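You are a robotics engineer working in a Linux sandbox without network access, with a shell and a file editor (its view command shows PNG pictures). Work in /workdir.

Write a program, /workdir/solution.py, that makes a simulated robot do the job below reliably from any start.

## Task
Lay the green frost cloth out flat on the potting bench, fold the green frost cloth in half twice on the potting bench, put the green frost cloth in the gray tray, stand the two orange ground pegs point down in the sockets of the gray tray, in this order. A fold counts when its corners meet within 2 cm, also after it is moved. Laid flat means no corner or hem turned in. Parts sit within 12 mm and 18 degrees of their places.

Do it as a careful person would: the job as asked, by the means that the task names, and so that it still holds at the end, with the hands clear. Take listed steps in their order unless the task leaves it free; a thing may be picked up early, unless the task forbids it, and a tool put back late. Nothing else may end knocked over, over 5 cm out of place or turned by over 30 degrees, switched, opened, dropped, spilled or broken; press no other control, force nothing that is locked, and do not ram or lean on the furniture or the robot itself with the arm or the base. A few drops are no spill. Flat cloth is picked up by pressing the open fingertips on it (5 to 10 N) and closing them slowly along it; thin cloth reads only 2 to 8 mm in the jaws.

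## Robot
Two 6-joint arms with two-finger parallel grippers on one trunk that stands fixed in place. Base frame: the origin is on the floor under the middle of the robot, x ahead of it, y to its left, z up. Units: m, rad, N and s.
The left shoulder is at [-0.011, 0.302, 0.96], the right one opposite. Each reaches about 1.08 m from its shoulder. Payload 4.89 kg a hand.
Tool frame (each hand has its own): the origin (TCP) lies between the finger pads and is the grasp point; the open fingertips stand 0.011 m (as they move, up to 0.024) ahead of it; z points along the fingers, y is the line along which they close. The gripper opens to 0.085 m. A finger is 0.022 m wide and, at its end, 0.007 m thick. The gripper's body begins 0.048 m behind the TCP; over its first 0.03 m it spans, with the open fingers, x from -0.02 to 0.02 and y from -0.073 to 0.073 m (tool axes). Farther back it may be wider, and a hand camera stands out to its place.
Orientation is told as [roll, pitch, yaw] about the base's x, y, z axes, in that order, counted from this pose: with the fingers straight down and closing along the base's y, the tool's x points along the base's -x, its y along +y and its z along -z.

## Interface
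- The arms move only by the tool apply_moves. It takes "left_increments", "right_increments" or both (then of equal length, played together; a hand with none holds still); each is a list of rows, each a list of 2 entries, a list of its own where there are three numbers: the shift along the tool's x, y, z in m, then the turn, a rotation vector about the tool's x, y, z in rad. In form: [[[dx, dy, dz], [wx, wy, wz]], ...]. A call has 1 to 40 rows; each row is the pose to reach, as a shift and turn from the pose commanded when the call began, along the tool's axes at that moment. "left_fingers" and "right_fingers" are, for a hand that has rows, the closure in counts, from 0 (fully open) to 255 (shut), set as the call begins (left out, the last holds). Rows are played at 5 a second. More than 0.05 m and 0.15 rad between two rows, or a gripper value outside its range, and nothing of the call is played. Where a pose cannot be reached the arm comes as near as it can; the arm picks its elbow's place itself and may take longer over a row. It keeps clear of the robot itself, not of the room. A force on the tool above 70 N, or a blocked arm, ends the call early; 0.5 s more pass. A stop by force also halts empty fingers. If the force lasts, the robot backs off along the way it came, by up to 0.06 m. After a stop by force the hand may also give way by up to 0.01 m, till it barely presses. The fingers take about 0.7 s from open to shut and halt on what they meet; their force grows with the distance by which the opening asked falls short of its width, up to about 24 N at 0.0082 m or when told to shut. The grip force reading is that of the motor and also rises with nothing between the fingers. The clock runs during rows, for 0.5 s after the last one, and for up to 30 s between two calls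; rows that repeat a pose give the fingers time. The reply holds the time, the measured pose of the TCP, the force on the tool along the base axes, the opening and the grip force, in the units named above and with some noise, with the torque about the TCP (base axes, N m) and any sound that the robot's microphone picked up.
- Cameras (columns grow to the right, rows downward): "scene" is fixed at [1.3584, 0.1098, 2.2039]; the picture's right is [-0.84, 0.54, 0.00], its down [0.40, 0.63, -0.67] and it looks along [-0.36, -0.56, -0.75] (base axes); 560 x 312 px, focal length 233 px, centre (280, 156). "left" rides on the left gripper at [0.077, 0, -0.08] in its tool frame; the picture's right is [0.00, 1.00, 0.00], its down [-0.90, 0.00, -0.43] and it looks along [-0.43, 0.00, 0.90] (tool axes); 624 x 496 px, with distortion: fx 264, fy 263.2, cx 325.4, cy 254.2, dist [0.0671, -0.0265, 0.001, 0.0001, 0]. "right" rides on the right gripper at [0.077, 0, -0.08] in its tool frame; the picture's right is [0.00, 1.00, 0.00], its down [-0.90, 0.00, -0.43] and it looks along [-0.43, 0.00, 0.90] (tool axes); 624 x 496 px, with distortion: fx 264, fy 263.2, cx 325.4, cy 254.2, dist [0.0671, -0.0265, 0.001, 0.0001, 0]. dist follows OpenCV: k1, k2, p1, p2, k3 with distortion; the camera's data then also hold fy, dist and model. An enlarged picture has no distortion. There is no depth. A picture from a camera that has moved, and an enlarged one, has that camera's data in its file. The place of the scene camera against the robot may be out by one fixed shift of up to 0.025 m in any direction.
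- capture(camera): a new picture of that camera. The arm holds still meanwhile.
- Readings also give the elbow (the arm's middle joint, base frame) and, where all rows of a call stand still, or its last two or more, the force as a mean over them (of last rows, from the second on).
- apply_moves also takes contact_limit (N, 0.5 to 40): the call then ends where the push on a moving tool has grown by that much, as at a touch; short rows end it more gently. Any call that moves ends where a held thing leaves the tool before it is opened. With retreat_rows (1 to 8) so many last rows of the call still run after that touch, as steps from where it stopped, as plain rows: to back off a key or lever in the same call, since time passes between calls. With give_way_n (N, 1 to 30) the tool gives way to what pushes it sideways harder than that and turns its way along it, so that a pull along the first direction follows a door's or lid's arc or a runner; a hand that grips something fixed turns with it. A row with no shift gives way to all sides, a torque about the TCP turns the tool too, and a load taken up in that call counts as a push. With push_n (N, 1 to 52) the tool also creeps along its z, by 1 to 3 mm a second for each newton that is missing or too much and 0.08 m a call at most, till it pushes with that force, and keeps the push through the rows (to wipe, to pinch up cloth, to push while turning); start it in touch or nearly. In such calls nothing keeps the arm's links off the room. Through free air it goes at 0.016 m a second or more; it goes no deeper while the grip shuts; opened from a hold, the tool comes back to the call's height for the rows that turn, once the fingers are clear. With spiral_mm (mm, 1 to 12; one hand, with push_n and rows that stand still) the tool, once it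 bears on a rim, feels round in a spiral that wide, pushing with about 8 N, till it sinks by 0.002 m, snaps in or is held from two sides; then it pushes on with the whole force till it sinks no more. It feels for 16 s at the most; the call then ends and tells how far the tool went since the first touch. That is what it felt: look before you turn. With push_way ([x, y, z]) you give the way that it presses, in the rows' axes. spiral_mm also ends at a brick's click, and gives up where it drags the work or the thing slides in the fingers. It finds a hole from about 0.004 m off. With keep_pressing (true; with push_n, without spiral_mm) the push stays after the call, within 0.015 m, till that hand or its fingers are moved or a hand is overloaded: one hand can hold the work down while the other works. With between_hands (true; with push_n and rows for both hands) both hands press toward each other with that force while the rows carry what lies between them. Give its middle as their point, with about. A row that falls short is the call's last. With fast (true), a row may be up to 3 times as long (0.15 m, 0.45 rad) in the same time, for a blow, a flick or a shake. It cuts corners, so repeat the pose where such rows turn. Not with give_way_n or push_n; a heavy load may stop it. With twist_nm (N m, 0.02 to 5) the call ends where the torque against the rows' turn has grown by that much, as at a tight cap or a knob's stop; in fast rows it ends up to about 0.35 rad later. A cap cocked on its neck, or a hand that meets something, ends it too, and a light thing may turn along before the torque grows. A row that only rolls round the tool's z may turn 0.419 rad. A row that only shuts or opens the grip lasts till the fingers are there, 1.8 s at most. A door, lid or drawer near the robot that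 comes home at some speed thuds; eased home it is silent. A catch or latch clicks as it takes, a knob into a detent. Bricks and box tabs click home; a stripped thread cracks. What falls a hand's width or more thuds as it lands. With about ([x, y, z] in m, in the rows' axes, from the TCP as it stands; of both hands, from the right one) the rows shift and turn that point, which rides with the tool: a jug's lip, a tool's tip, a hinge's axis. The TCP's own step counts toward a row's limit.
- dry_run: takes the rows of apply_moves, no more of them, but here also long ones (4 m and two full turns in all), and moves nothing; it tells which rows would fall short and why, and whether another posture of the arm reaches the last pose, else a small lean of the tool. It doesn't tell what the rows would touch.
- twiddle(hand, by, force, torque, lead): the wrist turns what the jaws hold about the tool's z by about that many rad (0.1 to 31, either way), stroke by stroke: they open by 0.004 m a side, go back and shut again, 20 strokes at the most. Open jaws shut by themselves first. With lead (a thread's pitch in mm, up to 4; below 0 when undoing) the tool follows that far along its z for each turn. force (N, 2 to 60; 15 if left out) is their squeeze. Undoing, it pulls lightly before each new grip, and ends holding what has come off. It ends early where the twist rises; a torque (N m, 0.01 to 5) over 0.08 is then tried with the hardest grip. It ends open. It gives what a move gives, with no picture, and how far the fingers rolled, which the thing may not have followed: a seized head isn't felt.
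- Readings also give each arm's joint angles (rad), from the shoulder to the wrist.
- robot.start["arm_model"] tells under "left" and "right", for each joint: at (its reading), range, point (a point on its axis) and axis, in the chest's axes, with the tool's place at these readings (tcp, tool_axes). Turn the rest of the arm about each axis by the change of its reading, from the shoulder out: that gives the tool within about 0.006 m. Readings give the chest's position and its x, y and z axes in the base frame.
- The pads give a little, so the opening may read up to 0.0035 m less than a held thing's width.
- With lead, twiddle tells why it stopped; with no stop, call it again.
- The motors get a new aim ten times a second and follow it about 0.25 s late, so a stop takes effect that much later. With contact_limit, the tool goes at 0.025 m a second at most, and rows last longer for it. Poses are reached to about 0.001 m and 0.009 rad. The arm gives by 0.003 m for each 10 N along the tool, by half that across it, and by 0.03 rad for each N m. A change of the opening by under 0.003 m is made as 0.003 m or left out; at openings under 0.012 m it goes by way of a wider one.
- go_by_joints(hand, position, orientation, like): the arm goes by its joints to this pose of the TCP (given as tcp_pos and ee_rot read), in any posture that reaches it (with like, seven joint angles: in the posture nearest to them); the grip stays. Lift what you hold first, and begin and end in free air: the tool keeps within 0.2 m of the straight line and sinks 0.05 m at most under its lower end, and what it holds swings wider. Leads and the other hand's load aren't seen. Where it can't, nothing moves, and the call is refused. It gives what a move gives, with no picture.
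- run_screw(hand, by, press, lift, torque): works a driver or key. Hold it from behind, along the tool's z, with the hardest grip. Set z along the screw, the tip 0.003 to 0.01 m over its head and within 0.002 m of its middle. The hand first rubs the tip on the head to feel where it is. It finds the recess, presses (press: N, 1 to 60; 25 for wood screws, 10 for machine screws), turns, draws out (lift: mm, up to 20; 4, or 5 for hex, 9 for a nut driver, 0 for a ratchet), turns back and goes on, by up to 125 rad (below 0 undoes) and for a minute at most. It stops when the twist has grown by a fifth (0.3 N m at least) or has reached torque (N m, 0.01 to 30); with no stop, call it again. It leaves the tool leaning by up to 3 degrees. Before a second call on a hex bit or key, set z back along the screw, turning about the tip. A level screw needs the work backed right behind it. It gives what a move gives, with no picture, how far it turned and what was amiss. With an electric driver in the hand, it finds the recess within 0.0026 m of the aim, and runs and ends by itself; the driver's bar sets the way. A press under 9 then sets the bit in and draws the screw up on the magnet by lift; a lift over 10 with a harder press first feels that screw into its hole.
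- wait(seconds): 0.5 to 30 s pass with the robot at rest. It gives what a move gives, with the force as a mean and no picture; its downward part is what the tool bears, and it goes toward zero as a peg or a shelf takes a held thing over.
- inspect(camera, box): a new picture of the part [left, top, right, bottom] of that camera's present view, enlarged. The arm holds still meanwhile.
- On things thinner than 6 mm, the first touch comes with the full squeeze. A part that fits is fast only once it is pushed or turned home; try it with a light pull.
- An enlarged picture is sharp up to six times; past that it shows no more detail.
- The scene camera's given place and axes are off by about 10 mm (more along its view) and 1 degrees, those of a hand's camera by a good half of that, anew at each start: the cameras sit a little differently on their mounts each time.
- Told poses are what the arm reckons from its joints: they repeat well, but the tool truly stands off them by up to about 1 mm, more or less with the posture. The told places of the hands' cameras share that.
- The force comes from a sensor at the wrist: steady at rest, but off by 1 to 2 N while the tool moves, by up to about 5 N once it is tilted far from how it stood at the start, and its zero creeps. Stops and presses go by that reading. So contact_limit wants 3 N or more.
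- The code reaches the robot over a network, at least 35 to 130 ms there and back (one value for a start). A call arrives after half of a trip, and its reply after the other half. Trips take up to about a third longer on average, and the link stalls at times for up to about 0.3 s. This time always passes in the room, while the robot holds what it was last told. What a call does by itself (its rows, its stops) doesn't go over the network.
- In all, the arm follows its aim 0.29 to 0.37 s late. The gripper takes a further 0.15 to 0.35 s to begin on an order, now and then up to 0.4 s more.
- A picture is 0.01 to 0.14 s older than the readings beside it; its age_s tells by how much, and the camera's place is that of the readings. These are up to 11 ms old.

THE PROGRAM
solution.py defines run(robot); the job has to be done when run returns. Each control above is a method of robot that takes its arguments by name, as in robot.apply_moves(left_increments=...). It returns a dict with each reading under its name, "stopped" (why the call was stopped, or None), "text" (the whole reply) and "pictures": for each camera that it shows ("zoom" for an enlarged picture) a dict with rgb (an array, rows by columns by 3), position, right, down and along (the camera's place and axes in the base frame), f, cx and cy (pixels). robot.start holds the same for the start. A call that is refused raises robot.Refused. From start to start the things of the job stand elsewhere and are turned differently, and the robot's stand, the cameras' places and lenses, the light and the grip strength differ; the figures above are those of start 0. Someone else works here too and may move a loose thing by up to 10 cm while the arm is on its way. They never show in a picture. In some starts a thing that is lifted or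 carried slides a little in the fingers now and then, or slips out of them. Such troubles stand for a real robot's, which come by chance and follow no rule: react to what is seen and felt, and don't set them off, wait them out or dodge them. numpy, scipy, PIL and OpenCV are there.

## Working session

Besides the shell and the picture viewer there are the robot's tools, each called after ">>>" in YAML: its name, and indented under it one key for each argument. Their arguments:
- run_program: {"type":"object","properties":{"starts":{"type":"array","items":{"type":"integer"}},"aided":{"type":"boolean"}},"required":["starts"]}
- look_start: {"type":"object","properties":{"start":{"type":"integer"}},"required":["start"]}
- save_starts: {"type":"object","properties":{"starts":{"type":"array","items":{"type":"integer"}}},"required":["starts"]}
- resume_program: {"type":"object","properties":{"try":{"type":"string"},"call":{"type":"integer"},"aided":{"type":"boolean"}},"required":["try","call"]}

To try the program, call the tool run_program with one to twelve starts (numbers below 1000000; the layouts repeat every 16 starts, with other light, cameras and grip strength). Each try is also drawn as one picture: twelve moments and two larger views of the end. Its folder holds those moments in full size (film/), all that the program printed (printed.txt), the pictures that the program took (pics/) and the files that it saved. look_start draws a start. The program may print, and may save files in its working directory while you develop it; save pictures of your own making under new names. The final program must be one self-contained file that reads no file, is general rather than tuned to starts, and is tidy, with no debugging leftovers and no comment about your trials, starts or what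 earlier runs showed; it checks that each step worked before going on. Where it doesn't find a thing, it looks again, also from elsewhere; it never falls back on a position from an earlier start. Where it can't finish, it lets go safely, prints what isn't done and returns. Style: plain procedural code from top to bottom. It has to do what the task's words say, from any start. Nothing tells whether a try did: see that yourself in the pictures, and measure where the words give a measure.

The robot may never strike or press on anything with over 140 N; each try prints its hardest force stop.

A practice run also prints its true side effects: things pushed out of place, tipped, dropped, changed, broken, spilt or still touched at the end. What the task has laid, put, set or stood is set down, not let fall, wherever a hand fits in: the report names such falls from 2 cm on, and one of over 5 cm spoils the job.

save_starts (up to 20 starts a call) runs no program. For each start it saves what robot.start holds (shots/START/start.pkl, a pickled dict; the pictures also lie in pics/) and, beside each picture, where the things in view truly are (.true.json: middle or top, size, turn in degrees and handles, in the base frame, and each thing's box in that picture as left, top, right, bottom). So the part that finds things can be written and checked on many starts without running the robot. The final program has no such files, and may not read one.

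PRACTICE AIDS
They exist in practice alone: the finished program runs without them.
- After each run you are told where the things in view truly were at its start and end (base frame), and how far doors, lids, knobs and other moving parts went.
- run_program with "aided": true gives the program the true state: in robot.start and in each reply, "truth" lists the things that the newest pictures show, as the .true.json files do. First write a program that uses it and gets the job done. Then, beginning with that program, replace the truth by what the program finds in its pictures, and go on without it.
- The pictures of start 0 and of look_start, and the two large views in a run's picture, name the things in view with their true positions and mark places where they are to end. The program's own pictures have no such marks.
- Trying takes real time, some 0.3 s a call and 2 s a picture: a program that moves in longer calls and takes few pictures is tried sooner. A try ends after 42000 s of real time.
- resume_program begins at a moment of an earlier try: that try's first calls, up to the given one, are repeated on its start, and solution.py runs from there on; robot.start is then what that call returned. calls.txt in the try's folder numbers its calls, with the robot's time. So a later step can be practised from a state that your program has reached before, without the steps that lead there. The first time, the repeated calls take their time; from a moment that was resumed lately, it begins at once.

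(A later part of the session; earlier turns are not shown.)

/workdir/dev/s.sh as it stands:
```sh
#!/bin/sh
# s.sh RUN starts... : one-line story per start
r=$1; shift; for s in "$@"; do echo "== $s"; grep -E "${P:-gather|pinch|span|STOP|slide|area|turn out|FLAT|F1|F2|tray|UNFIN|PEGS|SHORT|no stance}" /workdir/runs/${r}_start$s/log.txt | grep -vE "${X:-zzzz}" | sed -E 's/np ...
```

>>> run_program:
  starts: [16,17,19,21,23,24,25,26,27,29,30,31]
  aided: true

```text
start 16: the program ran to its end; ended at 842 s after 427 calls; force stops 0; side effects: none; picture: runs/089_start16/film.png
truly, at the start (base frame, m): green frost cloth middle [0.709, -0.462, 0.825], its own corners [[0.666, -0.348, 0.801], [0.603, -0.456, 0.816], [0.807, -0.57, 0.801], [0.782, -0.418, 0.804]], 20% lying open; potting bench top [1.11, 0.11, 0.8], turned -90.0 degrees; gray tray top [0.864, -0.05, 0.817], turned -90.0 degrees; orange ground peg middle [0.637, 0.018, 0.82], turned 180.0 degrees; orange ground peg middle [0.637, -0.118, 0.82], turned 0.0 degrees
truly, at the end (base frame, m): green frost cloth middle [0.715, -0.456, 0.796], its own corners [[0.892, -0.683, 0.809], [0.56, -0.673, 0.758], [0.558, -0.231, 0.754], [0.885, -0.248, 0.817]], 87% lying open; potting bench top [1.11, 0.11, 0.8], turned -90.0 degrees; gray tray top [0.864, -0.05, 0.817], turned -90.0 degrees; orange ground peg middle [0.637, 0.018, 0.82], turned 180.0 degrees; orange ground peg middle [0.637, -0.118, 0.82], turned 0.0 degrees; small spray bottle middle [0.92, -0.835, 0.912], turned 110.0 degrees; small spray bottle trigger middle [0.93, -0.864, 0.98], turned to -0.0 degrees (shut 0.0, open 20.0); gray tray middle [0.851, -0.05, 0.838], turned -90.0 degrees; frost kit board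 middle [0.812, -0.05, 0.806], turned -90.0 degrees; mycorrhizae pouch middle [1.109, 0.028, 0.854], turned -121.0 degrees; pouch top middle [1.169, -0.008, 0.927]
truly, parts that move: small spray bottle trigger turns from 0 (shut) to 20 (open) degrees: -0 at the start, -0 to -0 on the way, -0 at the end

start 17: the program ran to its end; ended at 925 s after 477 calls; force stops 0; side effects: frost cloth is still touched; picture: runs/089_start17/film.png
truly, at the start (base frame, m): green frost cloth middle [0.34, -0.665, 0.82], its own corners [[0.395, -0.575, 0.801], [0.279, -0.554, 0.814], [0.28, -0.793, 0.806], [0.451, -0.769, 0.801]], 28% lying open; gray tray top [0.752, -0.399, 0.817], turned -135.0 degrees; orange ground peg middle [0.64, -0.19, 0.82], turned 135.0 degrees; orange ground peg middle [0.544, -0.286, 0.82], turned -45.0 degrees; gray tray middle [0.743, -0.389, 0.838], turned -135.0 degrees; frost kit board middle [0.716, -0.362, 0.806], turned -135.0 degrees
truly, at the end (base frame, m): green frost cloth middle [0.324, -0.596, 1.2], its own corners [[0.241, -0.671, 0.981], [0.107, -0.814, 1.284], [0.428, -0.559, 1.144], [0.496, -0.394, 1.16]], 20% lying open; potting bench top [1.04, -0.459, 0.8], turned -135.0 degrees; gray tray top [0.752, -0.399, 0.817], turned -135.0 degrees; orange ground peg middle [0.64, -0.19, 0.82], turned 135.0 degrees; orange ground peg middle [0.544, -0.286, 0.82], turned -45.0 degrees; small spray bottle trigger middle [0.224, -1.021, 0.98], turned to -0.0 degrees (shut 0.0, open 20.0)
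truly, parts that move: small spray bottle trigger turns from 0 (shut) to 20 (open) degrees: -0 at the start, -0 to -0 on the way, -0 at the end

start 19: the program ran to its end; ended at 805 s after 393 calls; force stops 1, the hardest at 73 N; side effects: none; picture: runs/089_start19/film.png
truly, at the start (base frame, m): green frost cloth middle [0.739, -0.206, 0.825], its own corners [[0.725, -0.098, 0.801], [0.624, -0.178, 0.813], [0.799, -0.301, 0.801], [0.792, -0.153, 0.851]], 21% lying open; potting bench top [1.06, 0.36, 0.8], turned -90.0 degrees; gray tray top [0.814, 0.2, 0.817], turned -90.0 degrees; orange ground peg middle [0.587, 0.268, 0.82], turned 180.0 degrees; orange ground peg middle [0.587, 0.132, 0.82], turned 0.0 degrees; frost kit board middle [0.762, 0.2, 0.806], turned -90.0 degrees; gray tray middle [0.801, 0.2, 0.838], turned -90.0 degrees
truly, at the end (base frame, m): green frost cloth middle [0.719, -0.231, 0.819], its own corners [[0.72, -0.088, 0.803], [0.738, -0.271, 0.827], [0.611, -0.139, 0.801], [0.687, -0.306, 0.838]], 22% lying open; potting bench top [1.06, 0.36, 0.8], turned -90.0 degrees; gray tray top [0.814, 0.2, 0.817], turned -90.0 degrees; orange ground peg middle [0.587, 0.268, 0.82], turned 180.0 degrees; orange ground peg middle [0.587, 0.132, 0.82], turned 0.0 degrees; frost kit board middle [0.762, 0.2, 0.806], turned -90.0 degrees; gray tray middle [0.801, 0.2, 0.838], turned -90.0 degrees; small spray bottle middle [0.87, -0.585, 0.912], turned 110.0 degrees

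start 21: the program ran to its end; ended at 875 s after 437 calls; force stops 0; side effects: none; picture: runs/089_start21/film.png
truly, at the start (base frame, m): green frost cloth middle [0.781, -0.205, 0.826], its own corners [[0.776, -0.092, 0.801], [0.669, -0.17, 0.813], [0.824, -0.338, 0.801], [0.79, -0.154, 0.869]], 18% lying open; potting bench top [1.16, 0.36, 0.8], turned -90.0 degrees; gray tray top [0.914, 0.2, 0.817], turned -90.0 degrees; orange ground peg middle [0.687, 0.268, 0.82], turned 180.0 degrees; orange ground peg middle [0.687, 0.132, 0.82], turned 0.0 degrees
truly, at the end (base frame, m): green frost cloth middle [0.93, 0.195, 0.835], its own corners [[0.81, 0.292, 0.818], [0.963, 0.147, 0.818], [0.815, 0.291, 0.823], [0.82, 0.298, 0.825]], 23% lying open; gray tray top [0.915, 0.2, 0.817], turned -90.0 degrees; orange ground peg middle [0.758, 0.261, 0.865], turned 90.0 degrees; orange ground peg middle [0.758, 0.141, 0.865], turned 159.0 degrees; frost kit board middle [0.862, 0.2, 0.806], turned -90.0 degrees; gray tray middle [0.902, 0.201, 0.838], turned -90.0 degrees; small spray bottle trigger middle [0.98, -0.614, 0.98], turned to -0.0 degrees (shut 0.0, open 20.0); small spray bottle middle [0.97, -0.585, 0.912], turned 110.0 degrees
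truly, parts that move: small spray bottle trigger turns from 0 (shut) to 20 (open) degrees: -0 at the start, -0 to -0 on the way, -0 at the end

start 23: the program ran to its end; ended at 1022 s after 509 calls; force stops 0; side effects: none; picture: runs/089_start23/film.png
truly, at the start (base frame, m): green frost cloth middle [0.577, -0.203, 0.823], its own corners [[0.554, -0.091, 0.801], [0.471, -0.19, 0.806], [0.66, -0.313, 0.801], [0.695, -0.164, 0.801]], 23% lying open; potting bench top [0.96, 0.36, 0.8], turned -90.0 degrees; gray tray top [0.714, 0.2, 0.817], turned -90.0 degrees; orange ground peg middle [0.487, 0.268, 0.82], turned 180.0 degrees; orange ground peg middle [0.487, 0.132, 0.82], turned 0.0 degrees; frost kit board middle [0.662, 0.2, 0.806], turned -90.0 degrees; gray tray middle [0.701, 0.2, 0.838], turned -90.0 degrees; small spray bottle trigger middle [0.78, -0.614, 0.98], turned to -0.0 degrees (shut 0.0, open 20.0); small spray bottle middle [0.77, -0.585, 0.912], turned 110.0 degrees
truly, at the end (base frame, m): green frost cloth middle [0.724, 0.201, 0.821], its own corners [[0.613, 0.294, 0.826], [0.626, 0.282, 0.825], [0.613, 0.285, 0.818], [0.621, 0.29, 0.823]], 26% lying open; potting bench top [0.96, 0.36, 0.8], turned -90.0 degrees; gray tray top [0.717, 0.2, 0.817], turned -90.0 degrees; orange ground peg middle [0.559, 0.261, 0.865], turned 113.0 degrees; orange ground peg middle [0.559, 0.141, 0.865], turned 90.0 degrees; frost kit board middle [0.662, 0.2, 0.806], turned -90.0 degrees; gray tray middle [0.703, 0.2, 0.838], turned -90.0 degrees; small spray bottle trigger middle [0.78, -0.614, 0.98], turned to -0.0 degrees (shut 0.0, open 20.0); small spray bottle middle [0.77, -0.585, 0.912], turned 110.0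 degrees; potting scoop middle [0.705, 0.497, 0.821], turned -79.0 degrees
truly, parts that move: small spray bottle trigger turns from 0 (shut) to 20 (open) degrees: -0 at the start, -0 to -0 on the way, -0 at the end

start 24: the program ran to its end; ended at 858 s after 427 calls; force stops 0; side effects: none; picture: runs/089_start24/film.png
truly, at the start (base frame, m): green frost cloth middle [0.63, -0.073, 0.824], its own corners [[0.604, 0.037, 0.801], [0.529, -0.065, 0.811], [0.716, -0.177, 0.801], [0.753, -0.035, 0.801]], 22% lying open; potting bench top [0.96, 0.46, 0.8], turned -90.0 degrees; gray tray top [0.714, 0.3, 0.817], turned -90.0 degrees; orange ground peg middle [0.487, 0.368, 0.82], turned 180.0 degrees; orange ground peg middle [0.487, 0.232, 0.82], turned 0.0 degrees; gray tray middle [0.701, 0.3, 0.838], turned -90.0 degrees; frost kit board middle [0.662, 0.3, 0.806], turned -90.0 degrees; ball of twine middle [0.821, 0.528, 0.835], turned -81.0 degrees; potting scoop middle [0.702, 0.636, 0.821], turned -89.0 degrees; mycorrhizae pouch middle [0.959, 0.378, 0.854], turned -121.0 degrees
truly, at the end (base frame, m): green frost cloth middle [0.693, -0.104, 0.804], its own corners [[0.507, -0.32, 0.801], [0.789, -0.328, 0.825], [0.752, 0.088, 0.833], [0.603, 0.084, 0.801]], 74% lying open; potting bench top [0.96, 0.46, 0.8], turned -90.0 degrees; gray tray top [0.714, 0.3, 0.817], turned -90.0 degrees; orange ground peg middle [0.487, 0.368, 0.82], turned -180.0 degrees; orange ground peg middle [0.487, 0.232, 0.82], turned 0.0 degrees; small spray bottle trigger middle [0.78, -0.514, 0.98], turned to -0.0 degrees (shut 0.0, open 20.0); small spray bottle middle [0.77, -0.485, 0.912], turned 110.0 degrees; gray tray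 middle [0.701, 0.3, 0.838], turned -90.0 degrees; frost kit board middle [0.662, 0.3, 0.806], turned -90.0 degrees; mycorrhizae pouch middle [0.959, 0.378, 0.854], turned -121.0 degrees; worm castings sack middle [1.143, 0.229, 0.905], turned -125.0 degrees
truly, parts that move: small spray bottle trigger turns from 0 (shut) to 20 (open) degrees: -0 at the start, -0 to -0 on the way, -0 at the end

start 25: the program ran to its end; ended at 899 s after 443 calls; force stops 3, the hardest at 91 N; side effects: frost cloth is still touched; picture: runs/089_start25/film.png
truly, at the start (base frame, m): green frost cloth middle [0.403, -0.529, 0.823], its own corners [[0.45, -0.435, 0.801], [0.331, -0.432, 0.813], [0.396, -0.646, 0.805], [0.426, -0.566, 0.842]], 21% lying open; gray tray top [0.823, -0.328, 0.817], turned -135.0 degrees; orange ground peg middle [0.711, -0.119, 0.82], turned 135.0 degrees; orange ground peg middle [0.615, -0.216, 0.82], turned -45.0 degrees; frost kit board middle [0.786, -0.291, 0.806], turned -135.0 degrees; small spray bottle middle [0.308, -0.923, 0.912], turned 65.0 degrees; gray tray middle [0.814, -0.319, 0.838], turned -135.0 degrees
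truly, at the end (base frame, m): green frost cloth middle [0.419, -0.475, 1.1], its own corners [[0.292, -0.636, 0.907], [0.5, -0.359, 0.876], [0.572, -0.356, 1.292], [0.364, -0.559, 1.265]], 8% lying open; potting bench top [1.11, -0.389, 0.8], turned -135.0 degrees; gray tray top [0.826, -0.325, 0.817], turned -134.0 degrees; orange ground peg middle [0.711, -0.119, 0.82], turned 135.0 degrees; orange ground peg middle [0.615, -0.216, 0.82], turned -45.0 degrees
truly, parts that move: small spray bottle trigger turns from 0 (shut) to 20 (open) degrees: -0 at the start, -0 to -0 on the way, -0 at the end

start 26: the program ran to its end; ended at 828 s after 415 calls; force stops 0; side effects: none; picture: runs/089_start26/film.png
truly, at the start (base frame, m): green frost cloth middle [0.573, -0.053, 0.821], its own corners [[0.549, 0.065, 0.801], [0.452, -0.025, 0.818], [0.618, -0.193, 0.809], [0.622, -0.045, 0.819]], 26% lying open; potting bench top [0.96, 0.51, 0.8], turned -90.0 degrees; gray tray top [0.714, 0.35, 0.817], turned -90.0 degrees; orange ground peg middle [0.487, 0.418, 0.82], turned 180.0 degrees; orange ground peg middle [0.487, 0.282, 0.82], turned 0.0 degrees; frost kit board middle [0.662, 0.35, 0.806], turned -90.0 degrees; gray tray middle [0.701, 0.35, 0.838], turned -90.0 degrees; small spray bottle trigger middle [0.78, -0.464, 0.98], turned to -0.0 degrees (shut 0.0, open 20.0); small spray bottle middle [0.77, -0.435, 0.912], turned 110.0 degrees
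truly, at the end (base frame, m): green frost cloth middle [0.688, -0.055, 0.801], its own corners [[0.878, 0.165, 0.801], [0.516, 0.172, 0.81], [0.498, -0.276, 0.801], [0.864, -0.275, 0.813]], 99% lying open; potting bench top [0.96, 0.51, 0.8], turned -90.0 degrees; gray tray top [0.714, 0.35, 0.817], turned -90.0 degrees; orange ground peg middle [0.487, 0.418, 0.82], turned 180.0 degrees; orange ground peg middle [0.487, 0.282, 0.82], turned 0.0 degrees; small spray bottle middle [0.77, -0.435, 0.912], turned 110.0 degrees; small spray bottle trigger middle [0.78, -0.464, 0.98], turned to -0.0 degrees (shut 0.0, open 20.0); gray tray middle [0.701, 0.35, 0.838], turned -90.0 degrees; pouch top middle [1.019, 0.392, 0.927]; frost kit board middle [0.662, 0.35, 0.806], turned -90.0 degrees; mycorrhizae pouch middle [0.959, 0.428, 0.854], turned -121.0 degrees; worm castings sack middle [1.143, 0.279, 0.905], turned -125.0 degrees; watering can middle [1.16, -0.38, 0.951], turned 7.0 degrees; sack top middle [1.204, 0.255, 1.132]
truly, parts that move: small spray bottle trigger turns from 0 (shut) to 20 (open) degrees: -0 at the start, -0 to -0 on the way, -0 at the end

start 27: the program ran to its end; ended at 1017 s after 574 calls; force stops 9, the hardest at 151 N; side effects: none; picture: runs/089_start27/film.png
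truly, at the start (base frame, m): green frost cloth middle [0.374, -0.087, 0.828], its own corners [[0.309, 0.017, 0.801], [0.263, -0.108, 0.814], [0.476, -0.192, 0.801], [0.367, -0.023, 0.859]], 17% lying open; potting bench top [0.76, 0.46, 0.8], turned -90.0 degrees; gray tray top [0.514, 0.3, 0.817], turned -90.0 degrees; orange ground peg middle [0.287, 0.368, 0.82], turned 180.0 degrees; orange ground peg middle [0.287, 0.232, 0.82], turned 0.0 degrees; gray tray middle [0.501, 0.3, 0.838], turned -90.0 degrees; pouch top middle [0.819, 0.343, 0.927]; ball of twine middle [0.612, 0.514, 0.835], turned -90.0 degrees; mycorrhizae pouch middle [0.759, 0.378, 0.854], turned -121.0 degrees; frost kit board middle [0.462, 0.3, 0.806], turned -90.0 degrees; potting scoop middle [0.5, 0.57, 0.821], turned -80.0 degrees; measuring jug middle [0.775, 0.64, 0.872], turned 0.0 degrees; plant label middle [0.628, 0.635, 0.801], turned -90.0 degrees; measuring spoon middle [0.81, 0.506, 0.804], turned -25.0 degrees
truly, at the end (base frame, m): green frost cloth middle [0.559, 0.25, 0.833], its own corners [[0.405, 0.396, 0.818], [0.426, 0.398, 0.828], [0.495, 0.165, 0.815], [0.494, 0.158, 0.813]], 31% lying open; orange ground peg middle [0.287, 0.344, 0.82], turned -180.0 degrees; orange ground peg middle [0.36, 0.362, 0.865], turned 173.0 degrees; frost kit board middle [0.462, 0.3, 0.806], turned -90.0 degrees; small spray bottle trigger middle [0.58, -0.514, 0.98], turned to -0.0 degrees (shut 0.0, open 20.0); gray tray middle [0.504, 0.3, 0.838], turned -91.0 degrees; small spray bottle middle [0.57, -0.485, 0.912], turned 110.0 degrees; potting scoop middle [0.5, 0.57, 0.821], turned -80.0 degrees; ball of twine middle [0.612, 0.514, 0.835], turned -90.0 degrees
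truly, parts that move: small spray bottle trigger turns from 0 (shut) to 20 (open) degrees: -0 at the start, -0 to -0 on the way, -0 at the end

start 29: the program ran to its end; ended at 846 s after 446 calls; force stops 0; side effects: none; picture: runs/089_start29/film.png
truly, at the start (base frame, m): green frost cloth middle [0.647, -0.227, 0.827], its own corners [[0.635, -0.117, 0.801], [0.545, -0.22, 0.812], [0.717, -0.352, 0.801], [0.654, -0.163, 0.879]], 17% lying open; potting bench top [1.06, 0.31, 0.8], turned -90.0 degrees; gray tray top [0.814, 0.15, 0.817], turned -90.0 degrees; orange ground peg middle [0.587, 0.218, 0.82], turned 180.0 degrees; orange ground peg middle [0.587, 0.082, 0.82], turned 0.0 degrees; small spray bottle middle [0.87, -0.635, 0.912], turned 110.0 degrees
truly, at the end (base frame, m): green frost cloth middle [0.823, 0.166, 0.826], its own corners [[0.715, 0.243, 0.818], [0.721, 0.242, 0.82], [0.708, 0.245, 0.819], [0.712, 0.239, 0.822]], 23% lying open; gray tray top [0.817, 0.152, 0.817], turned -90.0 degrees; orange ground peg middle [0.659, 0.213, 0.865], turned -162.0 degrees; orange ground peg middle [0.659, 0.092, 0.865], turned 91.0 degrees; frost kit board middle [0.762, 0.15, 0.806], turned -90.0 degrees; gray tray middle [0.804, 0.152, 0.838], turned -90.0 degrees; small spray bottle trigger middle [0.88, -0.664, 0.98], turned to -0.0 degrees (shut 0.0, open 20.0); small spray bottle middle [0.87, -0.635, 0.912], turned 110.0 degrees
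truly, parts that move: small spray bottle trigger turns from 0 (shut) to 20 (open) degrees: -0 at the start, -0 to -0 on the way, -0 at the end

start 30: the program ran to its end; ended at 825 s after 397 calls; force stops 0; side effects: frost cloth is still touched; picture: runs/089_start30/film.png
truly, at the start (base frame, m): green frost cloth middle [0.789, -0.185, 0.828], its own corners [[0.78, -0.066, 0.801], [0.687, -0.142, 0.816], [0.849, -0.288, 0.807], [0.803, -0.12, 0.839]], 16% lying open; potting bench top [1.11, 0.41, 0.8], turned -90.0 degrees; gray tray top [0.864, 0.25, 0.817], turned -90.0 degrees; orange ground peg middle [0.637, 0.318, 0.82], turned 180.0 degrees; orange ground peg middle [0.637, 0.182, 0.82], turned 0.0 degrees; frost kit board middle [0.812, 0.25, 0.806], turned -90.0 degrees
truly, at the end (base frame, m): green frost cloth middle [0.704, -0.097, 1.113], its own corners [[0.692, 0.046, 1.302], [0.763, 0.074, 0.954], [0.685, -0.31, 0.927], [0.719, -0.247, 1.231]], 11% lying open; potting bench top [1.11, 0.41, 0.8], turned -90.0 degrees; gray tray top [0.864, 0.25, 0.817], turned -90.0 degrees; orange ground peg middle [0.637, 0.318, 0.82], turned 180.0 degrees; orange ground peg middle [0.637, 0.182, 0.82], turned 0.0 degrees
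truly, parts that move: small spray bottle trigger turns from 0 (shut) to 20 (open) degrees: -0 at the start, -0 to -0 on the way, -0 at the end

start 31: the program ran to its end; ended at 845 s after 464 calls; force stops 0; side effects: none; picture: runs/089_start31/film.png
truly, at the start (base frame, m): green frost cloth middle [0.499, -0.212, 0.826], its own corners [[0.478, -0.095, 0.801], [0.395, -0.194, 0.815], [0.569, -0.316, 0.801], [0.605, -0.175, 0.801]], 21% lying open; potting bench top [0.91, 0.41, 0.8], turned -90.0 degrees; gray tray top [0.664, 0.25, 0.817], turned -90.0 degrees; orange ground peg middle [0.437, 0.318, 0.82], turned 180.0 degrees; orange ground peg middle [0.437, 0.182, 0.82], turned 0.0 degrees; gray tray middle [0.651, 0.25, 0.838], turned -90.0 degrees; frost kit board middle [0.612, 0.25, 0.806], turned -90.0 degrees; ball of twine middle [0.785, 0.48, 0.835], turned -90.0 degrees; potting scoop middle [0.652, 0.538, 0.821], turned -105.0 degrees; mycorrhizae pouch middle [0.909, 0.328, 0.854], turned -121.0 degrees; pouch top middle [0.969, 0.292, 0.927]; small spray bottle trigger middle [0.73, -0.564, 0.98], turned to -0.0 degrees (shut 0.0, open 20.0); small spray bottle middle [0.72, -0.535, 0.912], turned 110.0 degrees
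truly, at the end (base frame, m): green frost cloth middle [0.679, 0.229, 0.832], its own corners [[0.556, 0.342, 0.82], [0.577, 0.34, 0.83], [0.643, 0.083, 0.801], [0.561, 0.332, 0.818]], 25% lying open; gray tray top [0.664, 0.251, 0.817], turned -90.0 degrees; orange ground peg middle [0.507, 0.311, 0.865], turned 132.0 degrees; orange ground peg middle [0.505, 0.192, 0.865], turned 113.0 degrees; frost kit board middle [0.612, 0.25, 0.806], turned -90.0 degrees; gray tray middle [0.65, 0.251, 0.838], turned -90.0 degrees; small spray bottle trigger middle [0.73, -0.564, 0.98], turned to -0.0 degrees (shut 0.0, open 20.0); small spray bottle middle [0.72, -0.535, 0.912], turned 110.0 degrees; potting scoop middle [0.652, 0.538, 0.821], turned -105.0 degrees
truly, parts that move: small spray bottle trigger turns from 0 (shut) to 20 (open) degrees: -0 at the start, -0 to -0 on the way, -0 at the end
```

```bash
cd /workdir; W=60 P='span|STOP|slide|area|turn out|FLAT|FOLD|F2|tray K|UNFIN|no stance|scooped|RESULT|overhang|PEGS' dev/s.sh 089 16 17 19 21 23 24
```

```text
== 16
;43 A.19;110 A.24;198 SPAN 0.553;232 SPAN 0.417;252 A.59;282 SPAN 0.409;301 A.80 gaps [3,1,13,2] dent;11 T 0.84;309 plough;312 A.80 gaps [3,0,11,2] dent;9 T 0.84;320 slide;324 A.94 gaps [13,3,11,3] dent;14 T 0.96;334 slide;337 A.96 gaps [12,6,10,4] dent;12 T 0.97;346 plough;348 A.96 gaps [5,6,11,5] dent;8 T 0.97;357 slide;360 A.98 gaps [6,4,11,4] dent;8 T 0.99;360 FLAT sides [368. 452. 377. 450.] gaps [6,4,11,4] dent 8;368 slide;421 FOLD sides [181. 452. 185. 457.] gaps [7,1,4,5] dent 7 ;438 scooped .25 k0(7,0,-18) k1(10,-1,-19);453 SPAN 0.143;480 FOLD sides [221. 193. 212. 183.] gaps [0,5,1,13] dent 1;480 F2 K [[-304,-254,-2],[-301,-248,0],[-308,-287,-9],[-297;505 scooped .31 k0(0,-1,-26) k1(-3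,1,-20) k2(26,15,11) k3(-;522 RESULT True;532 tray K [[-103,90,23],[-100,92,22],[110,-117,39],[-105,8;532 TRAY sides [151. 295. 202. 209.] gaps [2,3,30,30] dent ;550 (R hand): lost;619 A.13;663 no stance L None;673 A.19;730 SPAN 0.530;768 SPAN 0.433;787 A.61;830 SPAN 0.430;842 UNFINISHED the cloth does not lie flat
== 17
;45 A.27;113 SPAN 0.587;160 SPAN 0.430;178 A.33;223 (L hand): lost;265 SPAN 0.438;284 A.44;398 SPAN 0.586;470 SPAN 0.327;526 SPAN 0.581;642 SPAN 0.291;694 SPAN 0.396;741 SPAN 0.342;797 SPAN 0.514;873 SPAN 0.481;925 SPAN 0.532;925 UNFINISHED the cloth does not lie flat
== 19
;43 A.22;100 SPAN 0.513;146 SPAN 0.404;165 A.81 gaps [9,12,19,5] dent;40 T 0.81;226 SPAN 0.427;246 A.99 gaps [5,23,3,4] dent;16 T 0.99;254 slide;258 area 1.00 gaps [4,21,4,6] dent;15 T 1.0;270 plough;274 area 1.00 gaps [4,8,3,4] dent;5 T 1.0;274 FLAT sides [378. 454. 375. 457.] gaps [4,8,3,4] dent 5 ;326 FOLD sides [184. 449. 190. 462.] gaps [11,4,2,2] dent 1;346 scooped .28 k2(4,-0,-24) k3(1,1,4);362 SPAN 0.149;390 FOLD sides [231. 190. 226. 193.] gaps [9,3,3,1] dent 7 ;390 F2 K [[-301,-270,-13],[-301,-269,-10],[-306,-266,-5],[-;415 scooped .44 k0(-1,1,-13) k1(-2,1,-16) k2(-2,-1,-25) k3(;432 RESULT True;437 tray K [[-106,92,18],[-108,90,19],[-109,94,21],[-96,82,;437 TRAY sides [229. 189. 224. 170.] gaps [6,2,2,6] dent 9 ;463 (R hand): lost;470 A.09;529 (R hand): FORCE;608 SPAN 0.240;659 SPAN 0.317;719 SPAN 0.484;754 SPAN 0.340;805 UNFINISHED the cloth does not lie flat
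== 21
;45 A.18;108 SPAN 0.403;148 SPAN 0.506;192 SPAN 0.381;213 A.51;245 SPAN 0.353;321 SPAN 0.596;356 A.19;404 (L hand): lost;428 SPAN 0.279;476 SPAN 0.538;519 SPAN 0.401;538 A.73;548 slide;552 A.77;594 SPAN 0.433;614 A.98 gaps [4,9,16,4] dent;15 T 0.97;626 plough;629 area 1.00 gaps [4,7,6,4] dent;8 T 1.0;629 FLAT sides [376. 456. 377. 457.] gaps [4,7,6,4] dent 8 ;682 FOLD sides [187. 456. 186. 464.] gaps [12,4,2,3] dent 1;703 scooped .25 k2(3,1,-18) k3(8,-1,-18);720 SPAN 0.150;750 FOLD sides [232. 190. 230. 191.] gaps [5,2,4,8] dent 6 ;750 F2 K [[-305,-277,-8],[-300,-274,-4],[-306,-276,10],[-30;775 scooped .35 k0(4,1,-21) k1(-3,2,2) k2(1,-1,-22) k3(-8,-;792 RESULT True;797 tray K [[-103,91,19],[49,-53,19],[-98,90,24],[-94,97,26;797 TRAY sides [149. 242. 229. 179.] gaps [0,30,30,1] dent ;875 PEGS
== 23
;43 A.22;106 SPAN 0.569;151 SPAN 0.414;170 A.77;228 SPAN 0.409;248 A.98 gaps [5,11,18,4] dent;13 T 0.99;259 plough;262 A.98 gaps [5,10,18,2] dent;13 T 0.99;271 plough;274 A.98 gaps [5,10,10,3] dent;12 T 0.99;274 FLAT sides [375. 450. 377. 456.] gaps [5,10,10,3] dent ;328 FOLD sides [175. 450. 187. 460.] gaps [5,1,5,0] dent 10;349 scooped .23 k0(3,1,-16) k1(4,-1,-18);360 (R hand): lost;372 (R hand): lost;391 SPAN 0.136;420 FOLD sides [230. 193. 238. 188.] gaps [7,4,4,11] dent 1;420 F2 K [[-308,-271,3],[-305,-264,-2],[-303,-268,-1],[-304;444 scooped .36 k0(2,-1,-22) k1(-3,-0,-25) k2(-4,1,-17) k3(;462 RESULT True;467 tray K [[-103,91,24],[-108,96,20],[-103,96,19],[-101,97;467 TRAY sides [232. 189. 226. 185.] gaps [6,2,2,1] dent 4 ;553 A.28;634 SPAN 0.581;678 SPAN 0.408;698 A.78;764 SPAN 0.408;785 A.98 gaps [7,15,9,7] dent;13 T 0.99;794 plough;797 A.99 gaps [7,7,10,8] dent;13 T 1.0;797 FLAT sides [377. 445. 379. 458.] gaps [7,7,10,8] dent 1;844 FOLD sides [177. 451. 189. 458.]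 gaps [5,3,4,6] dent 9 ;864 scooped .23 k0(4,-1,-21) k1(2,-0,-6);881 SPAN 0.150;910 FOLD sides [230. 191. 225. 193.] gaps [2,4,2,6] dent 5 ;910 F2 K [[-309,-274,3],[-298,-286,6],[-303,-288,-9],[-300,;934 scooped .4 k0(-2,-0,-26) k1(-2,-1,-12) k2(5,1,-8) k3(-9;952 RESULT True;957 tray K [[-103,94,26],[-91,82,25],[-103,85,18],[-95,90,2;957 TRAY sides [225. 189. 227. 191.] gaps [3,3,5,0] dent 3 ;1022 PEGS
== 24
;43 A.21;132 SPAN 0.576;178 SPAN 0.411;196 A.78;314 SPAN 0.426;334 A.99 gaps [3,6,15,2] dent;12 T 0.99;342 plough;345 area 1.00 gaps [3,6,5,1] dent;8 T 1.0;345 FLAT sides [374. 452. 379. 455.] gaps [3,6,5,1] dent 8 ;395 FOLD sides [184. 451. 189. 461.] gaps [5,1,4,2] dent 7 ;415 scooped .24 k0(2,0,-15) k1(4,-1,-19);432 SPAN 0.149;460 FOLD sides [224. 193. 226. 186.] gaps [7,2,3,9] dent 12;460 F2 K [[-306,-265,-2],[-302,-258,-10],[-307,-284,-12],[-;483 scooped .29 k0(3,-1,-17) k1(-4,0,-22) k2(18,14,4) k3(-1;500 RESULT True;505 tray K [[-100,84,34],[-100,91,23],[-96,44,19],[-90,81,2;505 TRAY sides [234. 192. 221. 177.] gaps [9,1,0,2] dent 6 ;588 SPAN 0.541;636 SPAN 0.406;655 A.76;722 SPAN 0.330;799 SPAN 0.586;846 SPAN 0.415;858 UNFINISHED the cloth does not lie flat
```

```bash
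cd /workdir; W=60 P='span|STOP|slide|area|turn out|FLAT|FOLD|F2|tray K|UNFIN|no stance|scooped|RESULT|overhang|PEGS' dev/s.sh 089 25 26 27 29 30 31
```

```text
== 25
;46 A.21;115 SPAN 0.523;190 SPAN 0.413;208 A.44;258 SPAN 0.414;278 A.73;287 plough;289 A.73;298 plough;300 A.73;310 slide;313 A.86 gaps [3,6,4,6] dent;5 T 0.9;323 slide;327 A.98 gaps [1,7,2,4] dent;7 T 0.98;337 slide;340 A.98 gaps [1,7,3,3] dent;5 T 0.97;340 FLAT sides [373. 453. 373. 430.] gaps [1,7,3,3] dent 5 ;348 slide;359 slide;370 slide;381 slide;392 slide;403 slide;406 RESULT False;408 A.98 gaps [3,5,3,3] dent;6 T 0.98;408 FLAT sides [371. 453. 373. 433.] gaps [3,5,3,3] dent 6 ;415 (R hand): FORCE;418 slide;428 (R hand): FORCE;430 slide;447 (R hand): FORCE;488 FOLD sides [168. 455. 188. 457.] gaps [3,6,3,3] dent 16;508 scooped .24 k0(-2,1,-16) k1(4,-0,-21);537 SPAN 0.153;564 FOLD sides [215. 188. 233. 188.] gaps [1,2,3,7] dent 11;564 F2 K [[-313,-264,6],[-311,-252,-2],[-305,-258,-11],[-29;590 scooped .4 k0(11,-1,-18) k1(3,-0,-25) k2(4,0,-18) k3(-1;607 RESULT True;616 tray K [[-106,86,28],[-111,97,24],[-111,93,20],[-104,10;656 A.18;738 SPAN 0.399;789 SPAN 0.329;844 SPAN 0.497;899 SPAN 0.323;899 UNFINISHED the cloth does not lie flat
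== 26
;41 A.26;121 SPAN 0.491;156 SPAN 0.350;228 SPAN 0.566;273 SPAN 0.411;291 A.75;367 SPAN 0.424;386 area 1.01 gaps [8,4,10,5] dent;7 T 1.0;386 FLAT sides [379. 450. 377. 456.] gaps [8,4,10,5] dent 7;436 FOLD sides [168. 455. 189. 461.] gaps [2,9,5,5] dent 14;455 scooped .23 k2(1,-0,-9) k3(6,-1,-13);474 SPAN 0.141;501 FOLD sides [202. 194. 233. 217.] gaps [6,1,2,11] dent 1;501 F2 K [[-313,-307,-28],[-299,-273,-21],[-300,-258,-5],[-;523 scooped .33 k0(46,17,8) k1(11,1,-14) k2(4,-2,-29) k3(-5;540 RESULT True;544 tray K [[-120,28,19],[-114,78,19],[-112,88,22],[-110,92;544 TRAY sides [231. 197. 259. 263.] gaps [30,5,0,30] dent ;617 SPAN 0.383;669 SPAN 0.443;687 A.38;718 SPAN 0.421;738 A.86 gaps [2,3,11,2] dent;9 T 0.85;815 SPAN 0.429;828 UNFINISHED the cloth does not lie flat
== 27
;8 (L hand): FORCE;43 A.17;146 SPAN 0.506;214 SPAN 0.459;232 A.37;322 SPAN 0.529;355 A.22;472 SPAN 0.470;515 SPAN 0.425;534 A.82 gaps [13,2,1,5] dent;20 T 0.83;588 SPAN 0.425;607 A.98 gaps [2,13,7,2] dent;10 T 1.0;616 plough;618 A.98 gaps [3,5,8,2] dent;10 T 1.0;618 FLAT sides [375. 453. 367. 457.] gaps [3,5,8,2] dent 10;690 FOLD sides [167. 451. 185. 461.] gaps [4,5,1,2] dent 21;710 scooped .24 k0(13,-1,-12) k1(-6,0,10);738 SPAN 0.153;765 FOLD sides [210. 188. 226. 198.] gaps [0,2,3,13] dent 1;765 F2 K [[-312,-263,-12],[-308,-280,13],[-297,-299,-14],[-;787 scooped .24 k0(18,18,-11) k1(12,-1,-17) k2(8,1,34) k3(7;804 RESULT True;808 tray K [[-110,94,18],[-89,97,28],[-20,-137,15],[-20,-14;808 TRAY sides [194. 275. 265. 256.] gaps [13,30,7,30] dent;842 slide;908 (L hand): FORCE;921 (L hand): FORCE;934 (L hand): FORCE;948 (L hand): FORCE;974 (L hand): FORCE;987 (L hand): FORCE;1000 (L hand): FORCE;1013 (L hand): FORCE;1017 UNFINISHED the pegs do not both stand in the sockets
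== 29
;44 A.17;118 SPAN 0.445;153 SPAN 0.327;224 SPAN 0.592;269 SPAN 0.349;344 A.36;423 SPAN 0.560;459 SPAN 0.406;479 A.82 gaps [0,1,30,4] dent;36 T 0.82;564 SPAN 0.437;584 A.98 gaps [4,3,2,10] dent;7 T 0.99;584 FLAT sides [374. 445. 369. 457.] gaps [4,3,2,10] dent 7;597 (R hand): lost;597 RESULT False;600 A.96 gaps [4,4,5,10] dent;18 T 0.97;608 slide;612 A.97 gaps [4,3,4,10] dent;9 T 0.98;612 FLAT sides [371. 446. 372. 447.] gaps [4,3,4,10] dent 9;662 FOLD sides [182. 450. 190. 458.] gaps [7,5,6,5] dent 10;682 scooped .24 k2(5,-1,-21) k3(5,0,-15);699 SPAN 0.150;727 FOLD sides [230. 190. 203. 192.] gaps [8,1,2,3] dent 5 ;727 F2 K [[-299,-289,-5],[-296,-289,-2],[-310,-285,0],[-307;752 scooped .4 k0(-1,1,-9) k1(-4,1,-9) k2(3,1,-21) k3(6,-1,;769 RESULT True;774 tray K [[-100,91,18],[-95,90,20],[-108,93,19],[-104,87,;774 TRAY sides [199. 205. 232. 190.] gaps [9,30,6,3] dent 2;845 PEGS
== 30
;43 A.16;108 SPAN 0.507;153 SPAN 0.413;172 A.75;214 SPAN 0.426;234 A.98 gaps [8,6,13,6] dent;10 T 0.98;245 plough;248 A.99 gaps [8,6,3,6] dent;9 T 0.99;248 FLAT sides [370. 448. 378. 455.] gaps [8,6,3,6] dent 9 ;295 FOLD sides [175. 452. 187. 456.] gaps [2,3,5,3] dent 12;315 scooped .26 k0(1,1,-16) k1(4,0,-16);343 SPAN 0.146;371 FOLD sides [222. 189. 230. 187.] gaps [7,2,3,18] dent 1;371 F2 K [[-308,-261,-3],[-301,-252,-12],[-305,-290,-9],[-2;394 scooped .32 k0(5,-1,-19) k1(-5,1,-23) k2(24,0,6) k3(-9,;412 RESULT True;416 tray K [[-106,87,23],[-109,96,19],[-95,26,20],[-105,95,;416 TRAY sides [223. 188. 242. 205.] gaps [2,1,2,30] dent 2;498 SPAN 0.531;545 SPAN 0.418;565 A.70;607 SPAN 0.413;628 A.99 gaps [7,10,4,4] dent;9 T 1.0;628 FLAT sides [375. 449. 372. 459.] gaps [7,10,4,4] dent 9;678 FOLD sides [186. 453. 189. 461.] gaps [10,3,4,3] dent 8;700 scooped .16 k2(5,-0,-19) k3(0,30,10);700 RESULT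 False;719 A.16;790 SPAN 0.515;825 SPAN 0.259;825 UNFINISHED the cloth does not lie flat
== 31
;42 A.21;114 SPAN 0.595;178 SPAN 0.432;196 A.80;254 (L hand): lost;254 SPAN 0.440;320 SPAN 0.563;350 (R hand): lost;385 SPAN 0.363;468 SPAN 0.468;510 SPAN 0.414;529 A.80 gaps [8,11,1,1] dent;12 T 0.81;599 SPAN 0.425;618 area 1.00 gaps [3,12,7,8] dent;12 T 1.0;627 plough;630 area 1.00 gaps [4,7,7,8] dent;12 T 1.0;630 FLAT sides [379. 449. 382. 458.] gaps [4,7,7,8] dent 12;680 FOLD sides [172. 451. 188. 460.] gaps [6,5,4,6] dent 11;699 scooped .27 k0(8,0,-22) k1(3,2,3);715 SPAN 0.147;741 FOLD sides [238. 190. 225. 197.] gaps [9,1,1,9] dent 8 ;741 F2 K [[-304,-278,4],[-293,-293,18],[-298,-289,-1],[-300;762 scooped .32 k0(-3,1,-20) k1(-2,-1,-15) k2(-0,19,4) k3(0;779 RESULT True;784 tray K [[-105,90,21],[-85,88,30],[-19,-168,1],[-100,80,;784 TRAY sides [316. 134. 157. 304.] gaps [30,6,30,17] dent;845 PEGS
```

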